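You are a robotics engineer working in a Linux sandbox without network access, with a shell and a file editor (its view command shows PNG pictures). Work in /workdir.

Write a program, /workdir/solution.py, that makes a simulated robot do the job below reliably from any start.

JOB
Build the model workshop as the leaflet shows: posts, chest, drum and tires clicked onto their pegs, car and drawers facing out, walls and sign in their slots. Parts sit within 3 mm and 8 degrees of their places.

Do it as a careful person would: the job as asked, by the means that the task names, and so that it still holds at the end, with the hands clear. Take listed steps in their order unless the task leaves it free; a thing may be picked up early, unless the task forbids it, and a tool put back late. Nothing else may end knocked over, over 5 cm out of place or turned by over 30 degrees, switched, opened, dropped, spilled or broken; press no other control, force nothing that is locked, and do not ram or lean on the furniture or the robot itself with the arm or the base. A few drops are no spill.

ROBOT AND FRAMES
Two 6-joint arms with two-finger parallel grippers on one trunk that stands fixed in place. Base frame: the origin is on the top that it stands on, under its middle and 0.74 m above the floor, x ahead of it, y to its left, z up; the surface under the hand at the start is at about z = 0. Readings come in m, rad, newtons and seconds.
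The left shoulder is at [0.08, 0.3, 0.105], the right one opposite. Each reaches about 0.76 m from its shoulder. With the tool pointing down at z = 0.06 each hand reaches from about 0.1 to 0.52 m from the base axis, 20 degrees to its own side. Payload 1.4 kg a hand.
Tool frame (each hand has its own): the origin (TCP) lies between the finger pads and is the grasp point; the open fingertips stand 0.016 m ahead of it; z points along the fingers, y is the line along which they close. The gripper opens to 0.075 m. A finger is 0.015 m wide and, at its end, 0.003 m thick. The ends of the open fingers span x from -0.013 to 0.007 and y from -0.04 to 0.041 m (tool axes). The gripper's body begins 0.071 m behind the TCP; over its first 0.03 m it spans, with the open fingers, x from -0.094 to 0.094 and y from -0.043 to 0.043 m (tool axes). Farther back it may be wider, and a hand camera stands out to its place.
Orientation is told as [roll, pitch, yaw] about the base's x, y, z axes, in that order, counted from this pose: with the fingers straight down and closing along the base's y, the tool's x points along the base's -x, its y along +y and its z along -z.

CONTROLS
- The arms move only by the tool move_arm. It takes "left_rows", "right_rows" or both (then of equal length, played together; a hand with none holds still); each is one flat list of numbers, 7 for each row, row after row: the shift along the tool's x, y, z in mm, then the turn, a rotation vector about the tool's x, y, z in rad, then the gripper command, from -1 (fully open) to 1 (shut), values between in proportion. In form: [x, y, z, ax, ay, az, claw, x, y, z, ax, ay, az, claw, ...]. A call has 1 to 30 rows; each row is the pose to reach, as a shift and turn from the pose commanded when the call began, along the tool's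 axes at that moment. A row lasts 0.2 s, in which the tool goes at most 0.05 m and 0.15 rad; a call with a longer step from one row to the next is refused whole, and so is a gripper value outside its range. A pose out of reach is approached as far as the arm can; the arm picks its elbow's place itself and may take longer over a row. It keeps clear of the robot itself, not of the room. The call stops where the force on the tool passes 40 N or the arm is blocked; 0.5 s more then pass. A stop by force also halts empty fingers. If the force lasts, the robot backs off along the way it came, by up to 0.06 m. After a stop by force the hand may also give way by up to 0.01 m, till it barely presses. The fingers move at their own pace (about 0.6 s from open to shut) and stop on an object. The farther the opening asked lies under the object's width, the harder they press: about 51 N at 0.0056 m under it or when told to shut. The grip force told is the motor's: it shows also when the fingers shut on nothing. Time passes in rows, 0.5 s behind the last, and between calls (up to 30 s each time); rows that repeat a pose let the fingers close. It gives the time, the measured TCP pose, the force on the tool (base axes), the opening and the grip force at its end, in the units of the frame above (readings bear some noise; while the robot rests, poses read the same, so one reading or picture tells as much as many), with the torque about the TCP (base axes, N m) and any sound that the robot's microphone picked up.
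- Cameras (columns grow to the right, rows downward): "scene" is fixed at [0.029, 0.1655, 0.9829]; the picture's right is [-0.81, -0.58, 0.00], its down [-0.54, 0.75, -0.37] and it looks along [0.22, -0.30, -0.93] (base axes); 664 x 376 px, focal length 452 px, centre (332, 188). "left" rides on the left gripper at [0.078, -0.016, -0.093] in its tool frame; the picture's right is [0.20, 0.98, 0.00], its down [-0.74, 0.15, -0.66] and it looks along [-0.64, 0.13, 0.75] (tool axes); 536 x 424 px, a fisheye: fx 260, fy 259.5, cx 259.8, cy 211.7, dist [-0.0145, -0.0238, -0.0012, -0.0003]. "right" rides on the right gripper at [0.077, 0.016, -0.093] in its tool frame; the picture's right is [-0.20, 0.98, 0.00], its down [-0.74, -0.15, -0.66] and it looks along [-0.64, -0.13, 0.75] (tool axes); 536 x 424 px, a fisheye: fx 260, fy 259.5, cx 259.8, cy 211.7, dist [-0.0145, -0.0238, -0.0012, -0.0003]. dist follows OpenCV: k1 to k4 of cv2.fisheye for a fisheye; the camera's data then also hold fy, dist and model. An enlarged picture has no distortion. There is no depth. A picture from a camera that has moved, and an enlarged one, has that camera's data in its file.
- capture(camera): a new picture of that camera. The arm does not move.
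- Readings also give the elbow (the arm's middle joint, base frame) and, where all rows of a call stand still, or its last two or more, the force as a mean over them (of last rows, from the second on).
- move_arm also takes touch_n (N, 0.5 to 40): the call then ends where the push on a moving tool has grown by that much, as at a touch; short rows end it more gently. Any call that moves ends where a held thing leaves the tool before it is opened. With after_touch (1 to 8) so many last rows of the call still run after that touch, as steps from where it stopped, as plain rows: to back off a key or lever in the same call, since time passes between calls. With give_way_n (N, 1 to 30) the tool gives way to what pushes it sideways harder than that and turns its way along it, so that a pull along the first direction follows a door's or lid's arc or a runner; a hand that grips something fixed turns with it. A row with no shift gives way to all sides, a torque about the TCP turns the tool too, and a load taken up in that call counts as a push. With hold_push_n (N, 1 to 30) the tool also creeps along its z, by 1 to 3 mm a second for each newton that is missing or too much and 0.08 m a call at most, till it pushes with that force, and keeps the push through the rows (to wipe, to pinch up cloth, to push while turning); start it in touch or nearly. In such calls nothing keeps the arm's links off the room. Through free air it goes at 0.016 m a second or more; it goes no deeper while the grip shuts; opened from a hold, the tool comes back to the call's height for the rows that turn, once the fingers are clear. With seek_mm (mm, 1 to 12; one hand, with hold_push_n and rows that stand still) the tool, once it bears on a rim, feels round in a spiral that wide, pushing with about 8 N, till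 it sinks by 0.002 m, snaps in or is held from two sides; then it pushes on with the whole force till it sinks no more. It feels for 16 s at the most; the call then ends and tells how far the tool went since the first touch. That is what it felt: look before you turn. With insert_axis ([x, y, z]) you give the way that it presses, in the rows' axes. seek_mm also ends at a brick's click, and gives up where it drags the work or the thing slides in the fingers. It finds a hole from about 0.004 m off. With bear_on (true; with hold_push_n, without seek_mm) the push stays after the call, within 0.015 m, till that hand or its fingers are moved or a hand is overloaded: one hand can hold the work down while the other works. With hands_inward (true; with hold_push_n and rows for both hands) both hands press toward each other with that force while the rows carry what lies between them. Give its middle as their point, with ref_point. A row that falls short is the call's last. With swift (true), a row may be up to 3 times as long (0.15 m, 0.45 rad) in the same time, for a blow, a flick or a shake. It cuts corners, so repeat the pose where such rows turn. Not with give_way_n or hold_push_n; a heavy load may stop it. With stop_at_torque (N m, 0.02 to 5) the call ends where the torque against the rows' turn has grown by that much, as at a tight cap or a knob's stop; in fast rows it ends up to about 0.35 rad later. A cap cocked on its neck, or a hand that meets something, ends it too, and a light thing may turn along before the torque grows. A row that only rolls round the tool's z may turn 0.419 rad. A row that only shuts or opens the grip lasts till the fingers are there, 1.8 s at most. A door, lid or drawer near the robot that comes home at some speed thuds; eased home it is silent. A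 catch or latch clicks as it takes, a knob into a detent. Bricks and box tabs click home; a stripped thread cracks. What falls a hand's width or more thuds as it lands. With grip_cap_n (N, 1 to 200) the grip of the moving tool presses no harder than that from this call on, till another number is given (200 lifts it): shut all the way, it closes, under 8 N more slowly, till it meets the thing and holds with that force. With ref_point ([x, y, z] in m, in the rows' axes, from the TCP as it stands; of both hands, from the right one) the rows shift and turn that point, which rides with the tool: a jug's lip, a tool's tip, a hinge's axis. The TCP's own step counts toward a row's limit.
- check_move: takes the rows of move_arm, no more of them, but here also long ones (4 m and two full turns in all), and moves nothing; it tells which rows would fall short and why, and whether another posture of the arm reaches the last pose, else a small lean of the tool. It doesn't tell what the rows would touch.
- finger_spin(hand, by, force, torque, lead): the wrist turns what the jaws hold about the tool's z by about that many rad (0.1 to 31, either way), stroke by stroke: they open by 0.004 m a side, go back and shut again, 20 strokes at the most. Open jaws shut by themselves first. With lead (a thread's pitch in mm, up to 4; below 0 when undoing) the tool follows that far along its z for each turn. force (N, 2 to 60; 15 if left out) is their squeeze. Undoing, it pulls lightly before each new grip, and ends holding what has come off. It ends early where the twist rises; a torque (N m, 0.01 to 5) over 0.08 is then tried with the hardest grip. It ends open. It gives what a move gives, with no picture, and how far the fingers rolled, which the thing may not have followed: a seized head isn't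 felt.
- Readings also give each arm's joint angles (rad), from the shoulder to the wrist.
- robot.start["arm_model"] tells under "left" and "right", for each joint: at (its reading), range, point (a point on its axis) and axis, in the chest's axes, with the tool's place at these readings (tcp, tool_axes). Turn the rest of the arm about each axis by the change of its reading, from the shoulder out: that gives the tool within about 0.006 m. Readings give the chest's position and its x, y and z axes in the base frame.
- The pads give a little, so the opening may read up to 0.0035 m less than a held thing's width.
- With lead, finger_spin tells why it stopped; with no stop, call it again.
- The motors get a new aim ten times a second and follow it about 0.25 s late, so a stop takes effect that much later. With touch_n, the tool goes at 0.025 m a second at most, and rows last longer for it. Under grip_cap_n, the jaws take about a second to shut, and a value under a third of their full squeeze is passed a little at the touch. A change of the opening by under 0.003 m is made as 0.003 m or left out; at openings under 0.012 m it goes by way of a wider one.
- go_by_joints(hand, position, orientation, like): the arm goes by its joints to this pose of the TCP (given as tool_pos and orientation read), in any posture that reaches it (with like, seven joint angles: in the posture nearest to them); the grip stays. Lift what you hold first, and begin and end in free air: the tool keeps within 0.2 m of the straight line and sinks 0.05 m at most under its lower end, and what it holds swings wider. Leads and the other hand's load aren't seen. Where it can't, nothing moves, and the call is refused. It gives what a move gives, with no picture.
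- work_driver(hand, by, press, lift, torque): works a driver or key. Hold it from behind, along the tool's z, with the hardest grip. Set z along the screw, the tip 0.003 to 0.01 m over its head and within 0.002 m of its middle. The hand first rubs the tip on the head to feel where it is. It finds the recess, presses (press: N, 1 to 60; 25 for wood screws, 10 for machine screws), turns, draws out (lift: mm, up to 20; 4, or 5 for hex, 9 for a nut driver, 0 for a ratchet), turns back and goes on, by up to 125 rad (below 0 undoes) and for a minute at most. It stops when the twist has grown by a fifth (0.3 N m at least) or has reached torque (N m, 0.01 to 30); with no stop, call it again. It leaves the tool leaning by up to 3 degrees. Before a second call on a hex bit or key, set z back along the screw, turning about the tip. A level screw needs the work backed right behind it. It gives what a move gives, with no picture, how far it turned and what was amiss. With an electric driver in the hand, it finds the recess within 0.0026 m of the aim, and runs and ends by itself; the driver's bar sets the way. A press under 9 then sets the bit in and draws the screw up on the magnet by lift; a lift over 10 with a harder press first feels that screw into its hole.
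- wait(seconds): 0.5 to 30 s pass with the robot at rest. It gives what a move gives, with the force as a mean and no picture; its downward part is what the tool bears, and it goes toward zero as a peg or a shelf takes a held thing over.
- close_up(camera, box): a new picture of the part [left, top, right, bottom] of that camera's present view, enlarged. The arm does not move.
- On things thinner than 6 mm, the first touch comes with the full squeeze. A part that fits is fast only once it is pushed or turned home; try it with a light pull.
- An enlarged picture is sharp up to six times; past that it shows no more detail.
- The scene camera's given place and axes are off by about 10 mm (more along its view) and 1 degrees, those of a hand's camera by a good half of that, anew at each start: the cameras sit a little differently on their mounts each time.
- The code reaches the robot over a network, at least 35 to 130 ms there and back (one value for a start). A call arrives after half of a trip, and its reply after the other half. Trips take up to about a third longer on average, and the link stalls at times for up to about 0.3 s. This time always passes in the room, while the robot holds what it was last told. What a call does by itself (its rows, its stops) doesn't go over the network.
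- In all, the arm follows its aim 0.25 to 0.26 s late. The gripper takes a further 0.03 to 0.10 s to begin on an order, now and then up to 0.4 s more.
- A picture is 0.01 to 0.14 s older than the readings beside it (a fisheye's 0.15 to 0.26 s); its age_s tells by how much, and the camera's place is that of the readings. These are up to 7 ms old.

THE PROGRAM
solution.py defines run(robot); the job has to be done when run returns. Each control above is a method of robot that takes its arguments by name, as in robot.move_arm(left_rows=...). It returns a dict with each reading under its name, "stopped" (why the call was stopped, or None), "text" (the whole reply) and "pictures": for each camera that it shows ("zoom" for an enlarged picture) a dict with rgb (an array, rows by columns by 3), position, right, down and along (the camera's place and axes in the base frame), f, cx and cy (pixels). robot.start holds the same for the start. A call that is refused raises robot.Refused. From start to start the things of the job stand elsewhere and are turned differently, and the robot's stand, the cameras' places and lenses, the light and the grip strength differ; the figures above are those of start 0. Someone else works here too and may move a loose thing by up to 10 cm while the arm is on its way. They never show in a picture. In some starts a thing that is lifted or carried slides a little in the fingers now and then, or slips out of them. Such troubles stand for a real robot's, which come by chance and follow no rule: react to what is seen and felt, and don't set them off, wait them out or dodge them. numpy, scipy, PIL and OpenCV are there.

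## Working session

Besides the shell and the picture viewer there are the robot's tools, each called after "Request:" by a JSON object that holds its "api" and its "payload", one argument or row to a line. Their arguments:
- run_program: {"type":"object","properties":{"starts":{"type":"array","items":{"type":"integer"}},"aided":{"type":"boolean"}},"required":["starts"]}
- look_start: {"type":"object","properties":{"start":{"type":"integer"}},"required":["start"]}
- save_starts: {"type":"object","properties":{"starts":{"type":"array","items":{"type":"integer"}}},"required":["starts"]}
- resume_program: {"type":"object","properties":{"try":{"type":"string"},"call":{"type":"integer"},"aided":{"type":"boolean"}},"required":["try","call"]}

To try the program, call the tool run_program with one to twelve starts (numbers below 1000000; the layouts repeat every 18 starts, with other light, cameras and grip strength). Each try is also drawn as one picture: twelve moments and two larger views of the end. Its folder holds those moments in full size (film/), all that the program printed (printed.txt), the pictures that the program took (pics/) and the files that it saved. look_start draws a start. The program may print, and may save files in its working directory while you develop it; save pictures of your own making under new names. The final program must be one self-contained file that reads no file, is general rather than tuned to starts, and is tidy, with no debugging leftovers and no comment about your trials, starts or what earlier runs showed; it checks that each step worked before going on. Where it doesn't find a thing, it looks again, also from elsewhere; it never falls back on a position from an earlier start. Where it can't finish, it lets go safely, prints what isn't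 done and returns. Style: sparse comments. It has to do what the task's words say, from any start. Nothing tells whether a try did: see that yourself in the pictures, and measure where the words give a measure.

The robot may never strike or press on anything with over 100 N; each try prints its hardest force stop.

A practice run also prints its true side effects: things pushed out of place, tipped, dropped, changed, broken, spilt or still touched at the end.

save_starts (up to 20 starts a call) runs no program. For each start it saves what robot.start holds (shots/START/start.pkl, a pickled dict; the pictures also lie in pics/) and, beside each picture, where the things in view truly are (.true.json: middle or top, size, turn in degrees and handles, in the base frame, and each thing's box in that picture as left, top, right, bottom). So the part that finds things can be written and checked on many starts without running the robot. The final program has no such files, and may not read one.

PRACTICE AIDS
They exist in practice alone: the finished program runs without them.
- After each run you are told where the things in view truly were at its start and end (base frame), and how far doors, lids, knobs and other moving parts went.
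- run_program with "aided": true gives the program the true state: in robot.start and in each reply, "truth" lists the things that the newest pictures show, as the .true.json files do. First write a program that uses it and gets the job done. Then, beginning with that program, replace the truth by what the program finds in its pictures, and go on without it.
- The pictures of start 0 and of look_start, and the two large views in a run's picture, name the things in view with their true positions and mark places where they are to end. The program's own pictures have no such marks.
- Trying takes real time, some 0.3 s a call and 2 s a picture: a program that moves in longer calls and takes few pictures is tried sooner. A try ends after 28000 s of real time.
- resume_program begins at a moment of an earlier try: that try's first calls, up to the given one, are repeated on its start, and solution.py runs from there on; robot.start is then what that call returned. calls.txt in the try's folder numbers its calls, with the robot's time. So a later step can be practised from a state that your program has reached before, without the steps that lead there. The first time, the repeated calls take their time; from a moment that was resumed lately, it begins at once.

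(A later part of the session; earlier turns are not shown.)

```bash
cd /workdir && cat src/a_geom.py src/b_arm.py
```

```text
"""Builds the model workshop with two arms, guided by the hand cameras."""
import copy
import functools
import itertools

import cv2
import numpy as np
from numpy.linalg import inv
from scipy.optimize import least_squares
from scipy.spatial import ConvexHull
from scipy.spatial.distance import cdist

MM = 0.001
DEG = np.pi / 180
EX, EY, EZ = np.eye(3)
HANDS = ("left", "right")


class Trouble(Exception):
    """A step did not work out."""


# ---------------------------------------------------------------- geometry

def rot(v):
    return cv2.Rodrigues(np.asarray(v, float))[0]


def rotvec(R):
    w = 0.5 * np.array([R[2, 1] - R[1, 2], R[0, 2] - R[2, 0], R[1, 0] - R[0, 1]])
    s, c = np.linalg.norm(w), 0.5 * (R[0, 0] + R[1, 1] + R[2, 2] - 1)
    if s < 1e-4 and c < 0:
        return cv2.Rodrigues(np.ascontiguousarray(R[:3, :3]))[0].ravel()
    return w if s < 1e-9 else w * (np.arctan2(s, c) / s)


def about(axis, a):
    """Rotations about a base axis, for an angle or an array of them."""
    i, j = (axis + 1) % 3, (axis + 2) % 3
    R = np.zeros(np.shape(a) + (3, 3))
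    R[..., axis, axis] = 1
    R[..., i, i] = R[..., j, j] = np.cos(a)
    R[..., i, j], R[..., j, i] = -np.sin(a), np.sin(a)
    return R


def pose(R=np.eye(3), p=(0, 0, 0)):
    T = np.zeros(np.broadcast_shapes(np.shape(R)[:-2], np.shape(p)[:-1]) + (4, 4))
    T[..., :3, :3], T[..., :3, 3], T[..., 3, 3] = R, p, 1
    return T


def shift(x, y, z):
    return pose(p=(x, y, z))


def turn(v):
    return pose(rot(v))


def apply(T, P):
    return np.asarray(P) @ T[:3, :3].T + T[:3, 3]


def apply_all(T, P):
    return P @ np.swapaxes(T[..., :3, :3], -1, -2) + T[..., None, :3, 3]


def nudge(T, d):
    """T shifted by d[:3] and turned about its origin by d[3:], in the outer axes."""
    return pose(rot(d[3:]) @ T[:3, :3], T[:3, 3] + d[:3])


def delta(A, B):
    """The nudge that takes A to B."""
    return np.r_[B[:3, 3] - A[:3, 3], rotvec(B[:3, :3] @ A[:3, :3].T)]


def lifted(T, h):
    return shift(0, 0, h) @ T


def norm(v):
    return np.linalg.norm(v, axis=-1)


def unit(v):
    v = np.asarray(v, float)
    return v / np.maximum(norm(v), 1e-12)[..., None]


def swing(a, b):
    """The least rotation that takes direction a to direction b."""
    w = np.cross(unit(a), unit(b))
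    return rot(unit(w) * np.arctan2(norm(w), unit(a) @ unit(b)))


def heading(v):
    return np.arctan2(v[1], v[0])


def wrap(a, period=2 * np.pi):
    return (a + period / 2) % period - period / 2


def ramp(x, lo, hi):
    return np.clip((x - lo) / (hi - lo), 0, 1)


class Solid:
    """A convex piece, given by its corners in mm."""

    def __init__(self, corners, colour=None):
        self.colour = colour
        pts = np.asarray(corners, float) * MM
        hull = ConvexHull(pts)
        self.points = pts[hull.vertices]
        self.centre = self.points.mean(0)
        self.radius = norm(self.points - self.centre).max()
        _, first, face = np.unique(np.round(hull.equations, 5) + 0.0, axis=0, return_index=True, return_inverse=True)
        face = face.ravel()
        self.n, self.d = hull.equations[first, :3], hull.equations[first, 3]
        ends, sides = [], []
        for i, (tri, near) in enumerate(zip(hull.simplices, hull.neighbors)):
            for k, j in enumerate(near):
                if j > i and face[i] != face[j]:
                    ends.append(pts[np.delete(tri, k)])
                    sides.append((face[i], face[j]))
        self.ends, self.sides = np.array(ends), np.array(sides)
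        self.sharp = (self.n[self.sides[:, 0]] * self.n[self.sides[:, 1]]).sum(1) < 0.5

    def entry(self, eye, D, grow=0.0):
        """Where the rays eye + t D go in; inf for those that miss."""
        slope = D @ self.n.T
        t = -(self.n @ eye + self.d - grow) / np.where(np.abs(slope) < 1e-12, 1e-12, slope)
        near = np.where(slope < 0, t, -np.inf).max(1)
        far = np.where(slope >= 0, t, np.inf).min(1)
        return np.where((near < far) & (far > 0), near, np.inf)

    def gap(self, P):
        return (P @ self.n.T + self.d).max(-1)


def span(v):
    return (-v, v) if np.isscalar(v) else v


def box(x, y, z, colour=None):
    return Solid(list(itertools.product(span(x), span(y), span(z))), colour)


def ring(r, z, at=(0, 0), n=24):
    a = np.arange(n) * 2 * np.pi / n
    return np.c_[at[0] + r * np.cos(a), at[1] + r * np.sin(a), np.full(n, z)]


def lathe(profile, colour=None, at=(0, 0), n=24):
    return Solid(np.vstack([ring(r, z, at, n) for r, z in profile]), colour)


def patch(corners, facing, cue, weight=1.0):
    """The outline of a flat mark (mm) whose inside is richer in `cue`."""
    P = np.asarray(corners, float) * MM
    out = []
    for a, b in zip(P, np.roll(P, -1, 0)):
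        away = unit(np.cross(b - a, facing))
        away *= np.sign(away @ (a - P.mean(0)))
        out.append((a, b, away, np.asarray(facing, float), cue, weight))
    return out


def rect(x, y, z):
    x, y = span(x), span(y)
    return np.array([(x[0], y[0], z), (x[1], y[0], z), (x[1], y[1], z), (x[0], y[1], z)], float)


class Block:
    """A box that is in the way, given by its extents (mm) in the frame T."""

    def __init__(self, x, y, z, T=np.eye(4), owner=None):
        self.extents, self.owner = (x, y, z), owner
        ends = np.sort([span(x), span(y), span(z)]) * MM
        self.T, self.half = T @ shift(*ends.mean(1)), (ends[:, 1] - ends[:, 0]) / 2
        reach = np.abs(self.T[:3, :3]) @ self.half
        self.lo, self.hi = self.T[:3, 3] - reach, self.T[:3, 3] + reach

    def gap(self, P):
        d = np.abs((P - self.T[:3, 3]) @ self.T[:3, :3]) - self.half
        return norm(np.maximum(d, 0)) + np.minimum(d.max(-1), 0)

    def skin(self, spacing):
        """Points all over the box, in the outer frame."""
        axes = [np.linspace(-h, h, int(np.ceil(2 * h / spacing)) + 1) for h in self.half]
        P = np.array(list(itertools.product(*axes)))
        return apply(self.T, P[(np.abs(P) > self.half - 1e-9).any(1)])


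# ---------------------------------------------------------------- the arms' geometry (the left mirrors the right)

DOWN = np.diag([-1.0, 1, -1])
MIRROR = np.diag([1.0, -1, 1, 1])
BASE = np.array([0.06, -0.3, 0.105])
SHOULDER, LINKS, KINK = 0.02, np.array([0.264, 0.2522, 0.074]), 0.2401
WRIST_TO_TCP = np.array([0.044, 0, 0.1663])
Q_LOW = np.array([-1.7, -1.2, 0.45, -1.45, 0.45, -2.02])
Q_HIGH = np.array([2.0, 1.95, 2.75, 1.51, 2.69, 2.02])
OPEN = 0.075
TABLE = 0.002
FAR = 0.04
# A finger's back edge and thickness (mm) at stations along the tool's z; its front edge is straight.
FINGER_Z = (-66, -54, -52, -46, -33, -13, -8, 16)
FINGER_BACK = (-94, -94, -87, -67, -47, -27.5, -23.6, -5)
FINGER_THICK = (23, 23, 23, 22, 16.5, 8.6, 6.7, 3)
FINGER_FRONT = 6.5


def side(hand):
    return 1 if hand == "right" else -1


def chain(hand, Q):
    """The tool's pose, and the shoulder, elbow, wrist joints and wrist motor, for joint angles Q."""
    Q = np.asarray(Q, float)
    pitch = np.cumsum(Q[..., 1:4], -1) - [0, KINK, 0]
    steps = np.stack([np.sin(pitch), 0 * pitch, np.cos(pitch)], -1) * LINKS[:, None]
    steps = np.concatenate([0 * steps[..., :1, :] + [SHOULDER, 0, 0], steps], -2)
    swivel = about(2, Q[..., 0])
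    joints = BASE + np.cumsum(steps, -2) @ np.swapaxes(swivel, -1, -2)
    wrist = swivel @ about(1, pitch[..., 2] - np.pi)
    R = wrist @ about(0, np.pi / 2 - Q[..., 4]) @ about(2, -Q[..., 5]) @ DOWN
    T = pose(R, joints[..., 3, :] + R @ WRIST_TO_TCP)
    joints = np.concatenate([joints, joints[..., 3:, :] + 0.072 * wrist[..., None, :, 0]], -2)
    return (T, joints) if hand == "right" else (MIRROR @ T @ MIRROR, joints * [1, -1, 1])


def forward(hand, Q):
    return chain(hand, Q)[0]


def inverse(hand, T):
    """Joint angles for tool poses; the elbow comes out straight for those beyond reach."""
    T = T if hand == "right" else MIRROR @ T @ MIRROR
    W = T[..., :3, 3] - T[..., :3, :3] @ WRIST_TO_TCP - BASE
    q1 = np.arctan2(W[..., 1], W[..., 0])
    N = about(2, -q1) @ T[..., :3, :3] @ DOWN
    lean = np.arctan2(N[..., 0, 2], N[..., 2, 2])
    out = norm(W[..., :2]) - SHOULDER + LINKS[2] * np.sin(lean)
    up = W[..., 2] + LINKS[2] * np.cos(lean)
    a, b = LINKS[:2]
    bend = np.arccos(np.clip((out ** 2 + up ** 2 - a * a - b * b) / (2 * a * b), -1, 1))
    q2 = np.arctan2(out, up) - np.arctan2(b * np.sin(bend), a + b * np.cos(bend))
    q5 = np.arcsin(np.clip(N[..., 1, 2], -1, 1)) + np.pi / 2
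    return np.stack([q1, q2, bend + KINK, lean + np.pi - q2 - bend - KINK, q5,
                     np.arctan2(-N[..., 1, 0], N[..., 1, 1])], -1)


def finger_points():
    """Points on a finger; y counts outward from its pad."""
    points = []
    for z in (16, 12.5, 9, 5, 1, -3, -8, -13, -19, -26, -33, -40, -46, -54, -66):
        back, thick = np.interp(z, FINGER_Z, FINGER_BACK), np.interp(z, FINGER_Z, FINGER_THICK)
        n = int((FINGER_FRONT - back) / (5 if z > -10 else 11)) + 2
        points += [(x, y, z) for x in np.linspace(back, FINGER_FRONT, n) for y in (0, thick)]
    return np.array(points) * MM


FINGER = finger_points()


def hand_balls(hand, opening, stride=1):
    """Balls that cover the hand, as rows of x, y, z and radius in the tool's frame."""
    finger = np.c_[FINGER + [0, opening / 2, 0], np.full(len(FINGER), (stride - 1) * MM)][::stride]
    plate = [(x, y, -76, 14) for x in (-82, -57, -31, -6) for y in (-32, -11, 11, 32)]
    motor = [(-44, 0, z, 34) for z in (-105, -130, -155, -175)] + [(-83, y, -99, 15) for y in (-6, 6)]
    camera = [(x, side(hand) * (x + 15) * 0.17, -122 + (x + 15) * 0.12, 9) for x in range(0, 70, 12)]
    camera.append((88, side(hand) * 18, -107, 17))
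    return np.vstack([finger, finger * [1, -1, 1, 1], np.array(plate + motor + camera) * MM])


def arm_balls(joints):
    """Balls that cover the links, for rows of joint places."""
    stations = [(0, 0.6, 55), (0, 0.8, 55), (1, 0, 60), (1, 0.2, 75), (1, 0.4, 70), (1, 0.6, 60), (1, 0.8, 55),
                (2, 0, 52), (2, 0.5, 48), (3, 0, 45), (3, 0.5, 42), (3, 1, 46)]
    k, part, radius = np.array(stations).T
    a, b = joints[..., k.astype(int), :], joints[..., k.astype(int) + 1, :]
    return a + (b - a) * part[:, None], radius * MM


def least_gap(P, radii, blocks, floor):
    """For each row of balls, its least distance from the blocks and the floor, up to FAR."""
    gaps = np.minimum((P[..., 2] - radii - floor).min(1), FAR)
    rows, r = np.repeat(np.arange(len(P)), P.shape[1]), np.tile(radii, len(P))
    P = P.reshape(-1, 3)
    lo, hi = (P - (r + FAR)[:, None]).T.copy(), (P + (r + FAR)[:, None]).T.copy()
    least, most = lo.min(1), hi.max(1)
    for b in blocks:
        if (b.hi > least).all() and (b.lo < most).all():
            near = np.flatnonzero((lo[2] < b.hi[2]) & (lo[1] < b.hi[1]) & (hi[1] > b.lo[1])
                                  & (lo[0] < b.hi[0]) & (hi[0] > b.lo[0]))
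            np.minimum.at(gaps, rows[near], b.gap(P[near]) - r[near])
    return gaps


def between(a, b, step=0.025):
    return np.linspace(a, b, int(np.abs(b - a).max() / step) + 2)


def route(start, goal, gaps, margin, rng):
    """Joint waypoints that keep the margin, or less of it near the ends; None if none are found."""
    ends = np.array([start, goal])
    slack = gaps(ends) - 1.5 * MM

    def free(a, b):
        Q = between(a, b)
        need = np.minimum(margin, (slack + 0.03 * np.maximum(norm(Q[:, None] - ends) - 0.1, 0)).min(1))
        return all((gaps(Q[k::3]) >= need[k::3]).all() for k in range(min(3, len(Q))))

    def shorten(path):
        kept = [0]
        while kept[-1] < len(path) - 1:
            i = kept[-1]
            kept.append(next(j for j in range(len(path) - 1, i, -1) if j == i + 1 or free(path[i], path[j])))
        return [path[i] for i in kept]

    if free(start, goal):
        return [start, goal]
    for back, up in ((0.1, 0), (0.2, 0), (0.15, 0.15), (0.35, 0), (0.3, 0.3), (0.55, 0.1)):
        a, b = np.clip(ends - [0, back, up, -up, 0, 0], Q_LOW, Q_HIGH - 0.05)
        if free(start, a) and free(b, goal) and free(a, b):
            return shorten([start, a, b, goal])
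    trees = [([start], [0]), ([goal], [0])]
    lo, hi = np.maximum(ends.min(0) - 0.8, Q_LOW + 0.05), np.minimum(ends.max(0) + 0.8, Q_HIGH - 0.05)
    for k in range(700):
        target, tips = rng.uniform(lo, hi), []
        for nodes, parents in trees[::1 if k % 2 else -1]:
            i = norm(np.array(nodes) - target).argmin()
            if not tips:
                target = nodes[i] + unit(target - nodes[i]) * rng.uniform(0.1, 0.7)
            if not free(nodes[i], target):
                break
            nodes.append(target)
            parents.append(i)
            tips.append(i)
        if len(tips) == 2:
            halves = []
            for nodes, parents in trees:
                line = [len(nodes) - 1]
                while line[-1]:
                    line.append(parents[line[-1]])
                halves.append([nodes[i] for i in line])
            return shorten(halves[0][::-1] + halves[1][1:])
    return None
```

```bash
cd /workdir && cat src/c_vision.py
```

```text
# ---------------------------------------------------------------- pictures

# Middle hue and half width (degrees), the saturations between which the colour sets in, and their slope away from wood.
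HUES = {"yellow": (47, 13, 0.47, 0.62, 0.017), "orange": (21, 10, 0.45, 0.65, -0.02), "red": (357, 14, 0.15, 0.5, 0),
        "blue": (220, 22, 0.15, 0.45, 0), "green": (128, 35, 0.15, 0.45, 0)}


def disc(size):
    return cv2.getStructuringElement(cv2.MORPH_ELLIPSE, (size, size))


class View:
    """A picture with its lens and the pose of its camera."""

    def __init__(self, picture, T):
        self.rgb = picture["rgb"].astype(np.float32) / 255
        self.f = np.array([picture["f"], picture.get("fy", picture["f"])])
        self.c = np.array([picture["cx"], picture["cy"]])
        self.dist = picture["dist"] if picture.get("model") == "fisheye" else None
        self.size = np.array(self.rgb.shape[1::-1])
        self.T = T
        self.cues = {}

    @property
    def eye(self):
        return self.T[:3, 3]

    def shrunk(self, by):
        small = copy.copy(self)
        small.size = np.int32(self.size / by)
        small.rgb, small.cues = cv2.resize(self.rgb, small.size, interpolation=cv2.INTER_AREA), {}
        small.f, small.c = np.array([self.f, self.c]) * small.size / self.size
        return small

    def bend(self, a):
        k, b = self.dist, a * a
        return a * (1 + b * (k[0] + b * (k[1] + b * (k[2] + b * k[3]))))

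    def project(self, P):
        d = (np.asarray(P) - self.eye) @ self.T[:3, :3]
        if self.dist is None:
            return self.c + self.f * d[..., :2] / np.maximum(d[..., 2:], 1e-4)
        r = np.maximum(norm(d[..., :2]), 1e-9)
        a = np.minimum(np.arctan2(r, d[..., 2]), 1.5)
        return self.c + self.f * d[..., :2] * (self.bend(a) / r)[..., None]

    def rays(self, uv):
        m = (np.asarray(uv, float) - self.c) / self.f
        if self.dist is not None:
            r, grid = np.maximum(norm(m), 1e-9), np.linspace(0, 1.5, 400)
            m = m * (np.tan(np.interp(r, self.bend(grid), grid)) / r)[..., None]
        return unit(np.concatenate([m, np.ones_like(m[..., :1])], -1)) @ self.T[:3, :3].T

    def scale(self, shape, T):
        """Pixels to the metre at the near side of a shape."""
        eye = apply(inv(T), self.eye)
        return self.f[0] / max(norm(eye - np.clip(eye, shape.lo, shape.hi)), 0.08)

    def on_level(self, uv, z):
        D = self.rays(uv)
        return self.eye + D * ((z - self.eye[2]) / np.minimum(D[..., 2], -1e-3))[..., None]

    def shows(self, uv, margin=3):
        ok = ((uv > margin) & (uv < self.size - margin)).all(-1)
        return ok if self.dist is None else ok & (norm(uv - self.c) < 0.97 * self.f[0] - margin)

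    def cue(self, name):
        if name not in self.cues:
            self.cues[name] = self.make_cue(name)
        return self.cues[name]

    def make_cue(self, name):
        if name == "smooth":
            return cv2.GaussianBlur(self.rgb, (0, 0), 0.7)
        if name == "hsv":
            return cv2.cvtColor(self.cue("smooth"), cv2.COLOR_RGB2HSV)
        if name == "any":
            return np.sqrt(self.cue("smooth") + 0.02)
        r, g, b = cv2.split(self.cue("smooth"))
        if name in ("light", "dark"):
            light = np.sqrt((r + g + b) / 3 + 0.02)
            return 2 * light if name == "light" else -2 * light
        if name == "paint":
            return 2 * (np.minimum(r, g) - b) / (np.maximum(r, g) + 0.1)
        hue, sat, val = cv2.split(self.cue("hsv"))
        if name == "rubber":
            small = cv2.resize(val, np.int32(self.size * 180 / self.f), interpolation=cv2.INTER_AREA)
            core = cv2.morphologyEx(cv2.medianBlur(small, 3), cv2.MORPH_OPEN, disc(7))
            around = cv2.morphologyEx(core, cv2.MORPH_CLOSE, disc(25))
            core = cv2.morphologyEx(core, cv2.MORPH_CLOSE, disc(7))
            return cv2.resize(np.float32(ramp(core / (around + 0.01), 0.93, 0.7)), self.size)
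        middle, half, lo, hi, slope = HUES[name]
        off = wrap(hue - middle, 360)
        return np.float32(ramp(np.abs(off), half + 5, half - 2) * ramp(sat + slope * off, lo, hi) * ramp(val, 0.06, 0.14))

    def read(self, name, uv):
        uv = np.asarray(uv, np.float32) - 0.5
        if uv.ndim == 2:
            return self.read(name, uv[:, None] + 0.5)[:, 0]
        return cv2.remap(self.cue(name), uv, None, cv2.INTER_LINEAR, borderMode=cv2.BORDER_REPLICATE)


class Shape:
    """Convex pieces and flat marks."""

    def __init__(self, solids, marks=(), creases=0.3):
        self.solids, self.marks, self.creases = list(solids), list(marks), creases
        self.points = np.vstack([s.points for s in self.solids])
        self.lo, self.hi = self.points.min(0), self.points.max(0)
        self.centre = (self.lo + self.hi) / 2
        self.radius = norm(self.points - self.centre).max()

    def entry(self, T, eye, D, grow=0.0, colour=None):
        eye, D = apply(inv(T), eye), D @ T[:3, :3]
        t = np.full(len(D), np.inf)
        for s in self.solids:
            if colour is None or s.colour == colour:
                to = s.centre - eye
                near = np.flatnonzero(norm(np.cross(D, to)) < (s.radius + 2 * abs(grow)) * norm(D))
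                if len(near):
                    t[near] = np.minimum(t[near], s.entry(eye, D[near], grow))
        return t

    def edges(self, eye):
        """The edges that face the eye, as ends, outward ways, cues, weights and whether they are rims."""
        A, B, O, cue, weight, rim = [], [], [], [], [], []
        for s in self.solids:
            if s.colour is None:
                continue
            front = (s.n @ eye + s.d > 0)[s.sides]
            outline = front[:, 0] != front[:, 1]
            keep = outline | (front[:, 0] & s.sharp & (self.creases > 0))
            A += list(s.ends[keep, 0])
            B += list(s.ends[keep, 1])
            O += list(s.n[s.sides[keep]].sum(1))
            cue += [s.colour if o else "any" for o in outline[keep]]
            weight += [1.0 if o else self.creases for o in outline[keep]]
            rim += list(outline[keep])
        for a, b, away, facing, name, w in self.marks:
            if facing @ unit(eye - a) > 0.08:
                for store, value in zip((A, B, O, cue, weight, rim), (a, b, away, name, w, False)):
                    store.append(value)
        return [np.array(v) for v in (A, B, O, cue, weight, rim)]


class Contour:
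    """Points on the visible edges of a shape in one view."""

    def __init__(self, shape, T, view, blockers=(), spacing=5.0):
        self.view, self.uv = view, ()
        A, B, O, cue, weight, rim = shape.edges(apply(inv(T), view.eye))
        if not len(A):
            return
        length = norm(B - A)
        ends = np.cumsum(length)
        step = max(0.5 * spacing / view.scale(shape, T), ends[-1] / 6000)
        at = np.arange(step / 2, ends[-1], step)
        e = np.searchsorted(ends, at)
        P = apply(T, B[e] + (A[e] - B[e]) * ((ends[e] - at) / length[e])[:, None])
        uv = view.project(P)
        along = view.project(P + unit(B - A)[e] @ T[:3, :3].T * step) - uv
        shown = view.shows(uv) & ((P - view.eye) @ view.T[:3, 2] > 0.01)
        keep = np.diff(np.cumsum(norm(along) * shown) // spacing, prepend=0) > 0
        keep[keep] = shape.entry(T, view.eye, P[keep] - view.eye, -0.1 * MM) > 0.999
        for other, at_pose, grow in blockers:
            keep[keep] = other.entry(at_pose, view.eye, P[keep] - view.eye, grow) > 1
        P, uv, e, n = P[keep], uv[keep], e[keep], unit(along[keep, ::-1] * [1, -1])
        n *= np.where(((view.project(P + O[e] @ T[:3, :3].T * 1e-4) - uv) * n).sum(1) < 0, -1, 1)[:, None]
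        self.cue, self.weight = cue[e].astype("U8"), weight[e]
        beside = view.rays(uv + 2 * n)
        for colour in set(self.cue[rim[e]]):
            inner = np.flatnonzero(rim[e] & (self.cue == colour))
            inner = inner[np.isfinite(shape.entry(T, view.eye, beside[inner], colour=colour))]
            self.cue[inner] = "any"
            self.weight[inner] *= shape.creases
        keep = self.weight > 0.05
        self.cue, self.weight, self.edge = self.cue[keep], self.weight[keep], e[keep]
        self.local, self.uv, self.n = apply(inv(T), P[keep]), uv[keep], n[keep]

    def contrast(self, shifts, gap=1.0):
        """How edge-like the picture is at each point, for each of its shifts."""
        out, at = np.zeros(shifts.shape[:2], np.float32), self.uv[:, None] + shifts
        n, side = self.n[:, None], self.n[:, None, ::-1] * [1, -1]

        def fall(name, i, by):
            return sum(self.view.read(name, at[i] + k * side[i] - by * n[i])
                       - self.view.read(name, at[i] + k * side[i] + by * n[i]) for k in (-1, 1)) / 2

        for name in set(self.cue):
            i = np.flatnonzero(self.cue == name)
            if name == "any":
                out[i] = 1.2 * norm(fall("any", i, gap))
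            elif name in HUES:
                out[i] = 3 * norm(fall("any", i, gap)) * (0.08 + np.clip(1.5 * fall(name, i, gap + 1), 0, 1))
            else:
                out[i] = np.maximum(fall(name, i, gap), 0)
        return out

    def scan(self, reach):
        self.step = max(0.5, reach / 24)
        self.s = np.arange(-int(reach / self.step) - 1, int(reach / self.step) + 2) * self.step
        self.strength = self.contrast(self.s[:, None] * self.n[:, None], max(1.0, self.step))

    def offsets(self, T):
        return ((self.view.project(apply(T, self.local)) - self.uv) * self.n).sum(1)

    def slopes(self, T):
        P = apply(T, self.local)
        uv = self.view.project(P)
        G = np.stack([((self.view.project(P + 1e-5 * e) - uv) * self.n).sum(1) for e in np.eye(3)], 1) / 1e-5
        return np.c_[G, np.cross(P - T[:3, 3], G)]

    def peaks(self, offsets, width):
        """The edge that each point most likely belongs to, and how sure that is."""
        S = self.strength
        top = (S[:, 1:-1] >= S[:, :-2]) & (S[:, 1:-1] > S[:, 2:])
        merit = top * np.sqrt(S[:, 1:-1]) * np.exp(-0.5 * ((self.s[1:-1] - offsets[:, None]) / width) ** 2)
        i, k = np.arange(len(S)), merit.argmax(1) + 1
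        a, b, c = S[i, k - 1], S[i, k], S[i, k + 1]
        fine = np.clip(0.5 * (c - a) / np.maximum(2 * b - a - c, 1e-6), -0.5, 0.5)
        return self.s[k] + fine * self.step, ramp(b, 0.03, 0.15) * (merit.max(1) > 0)


class Fit:
    """A pose with the share of edges that back it, their number, their lead over the rest, and its covariance."""

    def __init__(self, T, share=0.0, count=0.0, cov=None, contours=()):
        self.T, self.share, self.count, self.cov, self.contours = T, share, count, cov, contours
        self.evidence = count * (1 - 0.4 / share) if share > 0 else -50.0


def spread(mm, deg):
    return np.diag(np.r_[np.broadcast_to(mm, 3) * MM, np.broadcast_to(deg, 3) * DEG] ** 2)


def about_point(cov, T, point, axes=np.eye(3)):
    """The covariance of the pose T, from one that holds for turns about a point, along the given axes."""
    A = np.kron(np.eye(2), axes)
    A[:3, 3:] = np.cross(np.eye(3), T[:3, 3] - point).T @ axes
    return A @ cov @ A.T


def sweep(shape, T, cov, view, blockers, reach, count=3):
    """The shifts of the pose, by up to `reach` pixels, at which its edges meet the picture's best."""
    small = view.shrunk(max(reach / 20, 1))
    contour = Contour(shape, T, small, blockers, max(3.0, small.size[0] / 50))
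    if len(contour.uv) < 8:
        return []
    grid = np.stack(np.meshgrid(*[np.linspace(-1, 1, 31)] * 2), -1) * min(reach, 20)
    S = contour.contrast(np.broadcast_to(grid.reshape(-1, 2), (len(contour.uv), 31 * 31, 2)), 1.5)
    merit = cv2.GaussianBlur((contour.weight @ (S / (S + 0.2))).reshape(31, 31), (0, 0), 0.7)
    tops = merit == cv2.dilate(merit, np.ones((5, 5), np.uint8))
    middle = apply(T, contour.local.mean(0))
    J = (small.project(middle + 1e-5 * np.eye(3)) - small.project(middle)).T / 1e-5
    move = cov[:3, :3] @ J.T @ inv(J @ cov[:3, :3] @ J.T)
    return [shift(*(move @ d)) @ T for d in grid[tops][np.argsort(-merit[tops])[:count]]]


def search(contours, T, mean, cov, count):
    """The best few poses within the scanned reach, by mean shift from many starts."""
    J, S = np.vstack([c.slopes(T) for c in contours]), np.vstack([c.strength for c in contours])
    w, s, step = np.concatenate([c.weight for c in contours]), contours[0].s, contours[0].step
    peaks = (S == cv2.dilate(S, np.ones((1, 3), np.uint8))) * S ** 2 / (S ** 2 + 0.02)
    info, off, rows = inv(cov), delta(mean, T), np.arange(len(J))
    JJ = (J[:, :, None] * J[:, None]).reshape(-1, 36)
    C = inv(info + (w @ JJ).reshape(6, 6) / w.sum() / (0.4 * s[-1]) ** 2)
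    D = np.random.default_rng(0).normal(size=(80, 6)) @ np.linalg.cholesky(C).T
    D[0] = 0
    for width in np.geomspace(s[-1] / 4, max(s[-1] / 14, 1.2), 4):
        K = np.exp(-0.5 * ((s[:, None] - s) / width) ** 2)
        mass = peaks @ K + 1e-9
        goal = (peaks * s) @ K / mass
        for _ in range(4):
            k = np.clip(np.rint((D @ J.T - s[0]) / step).astype(int), 0, len(s) - 1)
            pull = w * ramp(mass[rows, k], 0.02, 0.8)
            H, g = (pull @ JJ).reshape(-1, 6, 6), (pull * goal[rows, k]) @ J
            D = np.linalg.solve(H + 8 * width ** 2 * info, (g - 8 * width ** 2 * info @ off)[..., None])[..., 0]
    merit, kept = pull.sum(1) - ((D + off) @ info * (D + off)).sum(1), []
    for d in D[np.argsort(-merit)]:
        if len(kept) < count and all(norm(J @ (d - other)) > 1.5 * width * len(J) ** 0.5 for other in kept):
            kept.append(d)
    return [nudge(T, d) for d in kept]


def likeliest(fits, mean, cov):
    return max(fits, key=lambda f: f.evidence - delta(mean, f.T) @ inv(cov) @ delta(mean, f.T))


def fit(shape, T, cov, views, blockers=(), reach=(12, 5), mean=None, branches=2):
    """Fits the shape's edges to the views, from T, which is known to within cov."""
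    mean, info, r = T if mean is None else mean, inv(cov), reach[0]
    contours = [Contour(shape, T, v, blockers, 7.0 if r > 6 else 4.0) for v in views]
    contours = [c for c in contours if len(c.uv)]
    if sum(len(c.uv) for c in contours) < 8:
        return Fit(T, cov=cov)
    for c in contours:
        c.scan(r)
    if r > 6:
        return likeliest([fit(shape, start, cov, views, blockers, reach[1:], mean, 1)
                          for start in search(contours, T, mean, cov, branches)], mean, cov)
    for width in (r, r / 2, r / 3, r / 4, 1.0):
        H, g = info.copy(), -info @ delta(mean, T)
        for c in contours:
            now = c.offsets(T)
            goal, sure = c.peaks(now, max(width, 1.5))
            c.miss = goal - now
            c.backed = sure * ramp(np.abs(c.miss), 2.2, 1.2)
            w = 0.5 * c.weight * sure / (1 + (c.miss / max(width, 1.0)) ** 2) ** 2
            J = c.slopes(T)
            H += J.T @ (J * w[:, None])
            g += J.T @ (w * c.miss)
        T = nudge(T, np.linalg.solve(H, g))
    if len(reach) > 1:
        return fit(shape, T, cov, views, blockers, reach[1:], mean)
    count = sum(c.weight @ c.backed for c in contours)
    return Fit(T, count / sum(c.weight.sum() for c in contours), count, inv(H), contours)
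```

```bash
cd /workdir && cat src/d_parts.py
```

```text
# ---------------------------------------------------------------- the kit (mm; z up, the open side toward -y)

BOTH = (-1, 1)
UPRIGHT, ON_SIDE, UPSIDE_DOWN = np.eye(3), about(1, np.pi / 2), about(0, np.pi)
ON_FACE, ON_BACK = about(0, np.pi / 2), about(0, -np.pi / 2)
LEANS = np.arange(0, 360, 6) * DEG


class Kind:
    """What is known of a part beforehand.

    bulk: boxes that cover it. rests: the ways in which it can lie. order: its symmetry about z (0 if round).
    pinches: where it can be held, as point, closing axis, width, depth past the point, and cost.
    sink: how far it goes down into its seat. foot: x and z of the outermost places that must fit."""

    def __init__(self, name, shape, bulk, pinches=(), rests=(UPRIGHT,), order=1, colour=None, sink=8, foot=(0, 0)):
        self.name, self.shape, self.rests, self.order, self.colour = name, shape, rests, order, colour
        self.sink, self.rise = sink * MM, max(sink + 9, 22) * MM
        self.feet = np.array([(s * foot[0], 0, foot[1]) for s in BOTH]) * MM
        self.blocks = [Block(*extents) for extents in bulk]
        self.skin = np.vstack([b.skin(0.014) for b in self.blocks])
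        self.turns = pose(about(2, np.arange(order or 24) * 2 * np.pi / (order or 24)))
        grasps, self.widths, self.costs = [], [], []
        for (point, axis, width, depth, cost), sign in itertools.product(pinches, BOTH):
            across = turn(np.cross(EY, axis) * np.pi / 2) @ pose(about(2, (sign < 0) * np.pi) @ about(1, LEANS))
            G = shift(*np.multiply(point, MM)) @ across @ shift(-MM, 0, (depth - 16) * MM)
            balls = np.vstack([hand_balls(hand, (width + 1.6) * MM) for hand in HANDS])
            gap = np.min([s.gap(apply_all(G, balls[:, :3])) for s in shape.solids], 0) - 1.4 * balls[:, 3]
            grasps.append(G)
            self.widths.append(width * MM)
            self.costs.append(np.where(gap.min(1) > 0, cost, np.inf))
        self.grasps, self.widths, self.costs = np.array(grasps), np.array(self.widths), np.array(self.costs)

    def resting(self, R, xy, level=TABLE):
        """The pose in which it lies on a level, turned by R, with its middle over xy."""
        low = (self.shape.points @ np.swapaxes(R, -1, -2))[..., 2].min(-1)
        p = np.asarray(xy)[..., :2] - (R @ self.shape.centre)[..., :2]
        return pose(R, np.concatenate([p, np.broadcast_to(level - low, p.shape[:-1])[..., None]], -1))

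    def levelled(self, T):
        """The nearest turn in which it can rest."""
        ups = (np.array(self.rests)[:, 2] @ self.turns[:, :3, :3]).reshape(-1, 3)
        return swing(T[:3, :3] @ ups[(ups @ T[2, :3]).argmax()], EZ) @ T[:3, :3]


def hole(r, z, facing, at=(0, 0)):
    return patch(ring(r, z, at, 16), facing, "dark")


def on_faces(x, z, cue, sides=range(4), y=2.5, faces=BOTH):
    """Sides of a rectangle (bottom, right, top, left) that is drawn on a plate's faces."""
    corners = rect(x, z, 0)[:, [0, 2, 1]]
    return [patch(corners + s * y * EY, s * EY, cue)[k] for s in faces for k in sides]


def slab_kind():
    marks = patch(rect(100, (68.5, 73.5), 0), EZ, "dark") + patch(rect(120, 80, 0), EZ, "any")
    for s in BOTH:
        marks += patch(rect((s * 107.45, s * 112.5), 56, 0), EZ, "dark")
    for x, y in (((-98.2, -96.4), (-67, 57)), ((21.4, 23.2), (-67, 57)), ((-97, 22), (55.9, 57.7)),
                 ((-97, 22), (-68.1, -66.3))):
        marks += [m for m in patch(rect(x, y, 0), EZ, "paint", 0.7) if norm(m[1] - m[0]) > 0.01]
    for x in -104.8 + 13.97 * np.arange(15):
        marks += patch([(x, -78, 0), (x + 7.2, -78, 0), (x + 13.9, -71.4, 0), (x + 6.7, -71.4, 0)], EZ, "paint", 0.7)
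    return Kind("slab", Shape([box(120, 80, (-17, 0))], marks), [(120, 80, (-17, 0))])


def post_kind():
    solids = [lathe([(9.5, 0), (9.5, 8)], "yellow"), lathe([(7, 8), (7, 22.9), (5.8, 24)], "yellow"),
              lathe([(3, 24), (3, 42.8), (1.95, 44)], "any")]
    pinches = [((0, 0, 17.5), EY, 14, 6, 0), ((0, 0, 20), EY, 14, 5.5, 0.2)]
    bulk = [(9.5, 9.5, (0, 8.3)), (7, 7, (8.3, 24)), (3, 3, (24, 44))]
    return Kind("post", Shape(solids, hole(3.1, 0, -EZ)), bulk, pinches, (UPRIGHT, about(1, 99 * DEG)), 0, "yellow")


def drum_kind():
    solids = [lathe([(7.9, 0), (7.9, 21.8)], "orange"), lathe([(8.2, 21.8), (8.2, 23)], "orange")]
    solids += [lathe([(7.8, z - 0.6), (8.2, z), (7.8, z + 0.6)], "any") for z in (8, 15)]
    pinches = [((0, 0, 15), EY, 16, 6, 0)]
    return Kind("drum", Shape(solids, hole(3.05, 0, -EZ)), [(8, 8, (0, 23))], pinches,
                (UPRIGHT, ON_SIDE, UPSIDE_DOWN), 0, "orange")


def tires_kind():
    solids = [lathe([(8.5, 0), (9.45, 0.95), (9.45, 21.2), (8.5, 22.2)], "dark")]
    marks = hole(5, 22.2, EZ) + patch(ring(4.1, 22.2, n=16), EZ, "light") + hole(3.05, 0, -EZ)
    return Kind("tires", Shape(solids, marks), [(9.5, 9.5, (0, 22))], [((0, 0, 14), EY, 19, 6, 0)],
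                (UPRIGHT, ON_SIDE, UPSIDE_DOWN), 0, "rubber")


def chest_kind():
    marks = hole(2.05, 0, -EZ, (-10, 0)) + hole(2.05, 0, -EZ, (10, 0)) + patch(rect(16, 7.2, 28), EZ, "dark")
    marks += on_faces(16, (5.3, 6.5), "dark", (0, 2), 7.7)
    for z in ((7.6, 11.9), (13.1, 16.4), (17.6, 20.4), (21.6, 24.4)):
        marks += [(*m[:5], 0.4) for m in on_faces(14, z, "red", (0, 2), 8.3, [-1])]
    solids = [box(16.8, 7.7, (0, 27.3), "red"), box(14, (-8.3, 0), (6.4, 25.6))]
    pinches = [((0, -0.3, 19), EY, 16, 7, 0), ((0, 0, 18), EX, 33.6, 5.5, 0.2), ((0, 0, 14), EZ, 28, 5.5, 0.4)]
    rests = (UPRIGHT, ON_FACE, ON_BACK, UPSIDE_DOWN, ON_SIDE, ON_SIDE.T)
    return Kind("chest", Shape(solids, marks), [(17, 8, (0, 28))], pinches, rests, 1, "red", foot=(10, 0))


def deck_kind():
    solids, marks = [box(24.7, 58, (0, 8.7), "any"), box(11, 56, (8.6, 8.8), "blue")], []
    for s in BOTH:
        solids += [box((s * 24.5, s * 51), 8, (0, 8.5), "blue"), box((s * 22.6, s * 24.9), 58, (8.7, 11.5), "yellow"),
                   box(22.4, (s * 56, s * 58), (8.7, 14.5), "yellow")]
        marks += hole(3.5, 8.5, EZ, (s * 43, 0)) + hole(3.5, 0, -EZ, (s * 43, 0))
    pinches = [((0, s * y, 7), EX, 49.6, 5, cost) for s in BOTH for y, cost in ((18, 0), (32, 0.8))]
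    bulk = [(25, 58, (0, 11)), (51, 8, (0, 9))] + [(23, (s * 55, s * 58), (0, 15)) for s in BOTH]
    return Kind("deck", Shape(solids, marks), bulk, pinches, order=2, colour="blue", sink=20, foot=(43, 0))


def car_kind():
    def mirrored(points):
        return [(s * x, y, z) for x, y, z in points for s in BOTH]

    body = [(16.8, -52.5, 8.5), (16.8, -52.5, 13.5), (4, -52.5, 15), (19.2, -37.5, 5), (19.2, -37.5, 17),
            (18.2, -45.5, 5.5), (17.9, -46.5, 16.5), (4, -47.5, 18.3), (4, -19.5, 19.7), (18.9, -19.5, 18),
            (19.2, 36.5, 5), (19.2, 36.5, 17.7), (4, 36.5, 19.7), (17.2, 52.5, 7.8), (17.2, 52.5, 15.2),
            (4, 52.5, 16.7), (18.2, 46.5, 5.5), (4, 47.5, 19)]
    cabin = [(16.7, -18.5, 18.2), (16.7, 35.5, 18.2), (14.2, -5, 28), (14.2, 19.5, 28)]
    solids = [Solid(mirrored(body), "green"), Solid(mirrored(cabin)), box(19, 35, (0, 4))]
    marks = []
    for s in BOTH:
        marks += patch([(s, -19.5, 20.4), (s, -48.4, 18.5), (s * 4.5, -48.4, 18.5), (s * 4.5, -19.5, 20.4)], EZ, "light")
        marks += patch([(s * 17.2, -17, 18.9), (s * 17.2, 33.6, 18.9), (s * 14.9, 18.7, 27.3), (s * 14.9, -3.8, 27.3)],
                       unit(s * EX + 0.3 * EZ), "dark")
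    for low, high in (((15.6, -16, 20), (14.3, -4.7, 28.3)), ((15.2, 33.8, 19.2), (12.6, 20.4, 28.1))):
        a, b, c, d = mirrored([low, high])
        marks += patch([a, b, d, c], unit(np.sign(low[1]) * EY + 1.3 * EZ), "dark")
    pinches = [((0, y, 14), EX, 38.5, 5.5, abs(y) / 40) for y in (0, -16, 16)]
    return Kind("car", Shape(solids, marks, 0), [(20, 52.5, (0, 20)), (17, (-18, 35), (20, 29))], pinches,
                colour="green")


def plate_pinches(points, depth, lever):
    return [((s * x, 0, z), EY, 5, depth, (x / lever) ** 2) for x, z in points for s in BOTH if x or s > 0]


def long_wall_kind():
    marks = on_faces(34, (0, 62), "any", (1, 2, 3))
    for s in BOTH:
        marks += on_faces((s * 51.1, s * 97.1), (33, 64), "light")
        marks += on_faces((s * 34, s * 112.5), (20.1, 23.3), "light", (0, 2))
    shape = Shape([box(112.5, 2.5, (0, 80), "any"), box(99.5, 2.3, (-9.5, 0))], marks)
    pinches = plate_pinches(((0, 68), (25, 68), (50, 68), (75, 68), (98, 66)), 12, 55)
    return Kind("long wall", shape, [(112.5, 2.5, (-9.5, 80))], pinches, order=2, sink=9.5, foot=(99.5, -9.5))


def side_wall_kind():
    solids = [box(68, 2.5, (0, 67.8), "any"), box(55, 2.3, (-9.5, 0))]
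    for end, notch, lead in ((-68, -56.75, -59.75), (68, -51.3, -48.3)):
        outline = ((end, 67.8), (end, 80), (lead, 80), (notch, 77), (notch, 67.8))
        solids.append(Solid([(x, s * 2.6, z) for x, z in outline for s in BOTH], "light"))
    marks = on_faces(27.4, (27.5, 54.4), "light") + on_faces(68, (17.1, 19.8), "light", (0, 2))
    pinches = plate_pinches(((0, 68), (18, 68), (36, 68), (55, 58), (55, 20)), 12, 45)
    return Kind("side wall", Shape(solids, marks, 0), [(68, 2.5, (-9.5, 80))], pinches, sink=9.5, foot=(55, -9.5))


def sign_kind():
    solids = [box(117, 2.3, (0, 27.6), "any")] + [box((s * 117, s * 122), 6, (0, 28), "any") for s in BOTH]
    bulk = [(117, 2.5, (0, 28))] + [((s * 117, s * 122), 6, (0, 28)) for s in BOTH]
    pinches = plate_pinches(((0, 22), (25, 22), (50, 22), (80, 22)), 7, 50)
    return Kind("sign", Shape(solids), bulk, pinches, order=2, colour="blue", sink=12, foot=(110, 0))


SLAB, POST, DRUM, TIRES, CHEST = slab_kind(), post_kind(), drum_kind(), tires_kind(), chest_kind()
DECK, CAR, LONG_WALL, SIDE_WALL, SIGN = deck_kind(), car_kind(), long_wall_kind(), side_wall_kind(), sign_kind()
PEGGED, WALLS, PLATES = (POST, DRUM, TIRES, CHEST), (LONG_WALL, SIDE_WALL), (LONG_WALL, SIDE_WALL, SIGN)


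def seat(x, y, z=0, yaw=0):
    return pose(about(2, yaw * DEG), np.array([x, y, z]) * MM)


# The leaflet's steps: each part with its place on the slab.
STEPS = [(POST, seat(-81, 2)), (POST, seat(5, 2)), (DECK, seat(-38, 2, 24)), (CAR, seat(-38, 2, 32.7)),
         (CHEST, seat(62, 48)), (TIRES, seat(52, -44)), (DRUM, seat(82, 0)), (LONG_WALL, seat(0, 71)),
         (SIDE_WALL, seat(-110, 0, 0, 90)), (SIDE_WALL, seat(110, 0, 0, 90)), (SIGN, seat(0, -54, 68))]
```

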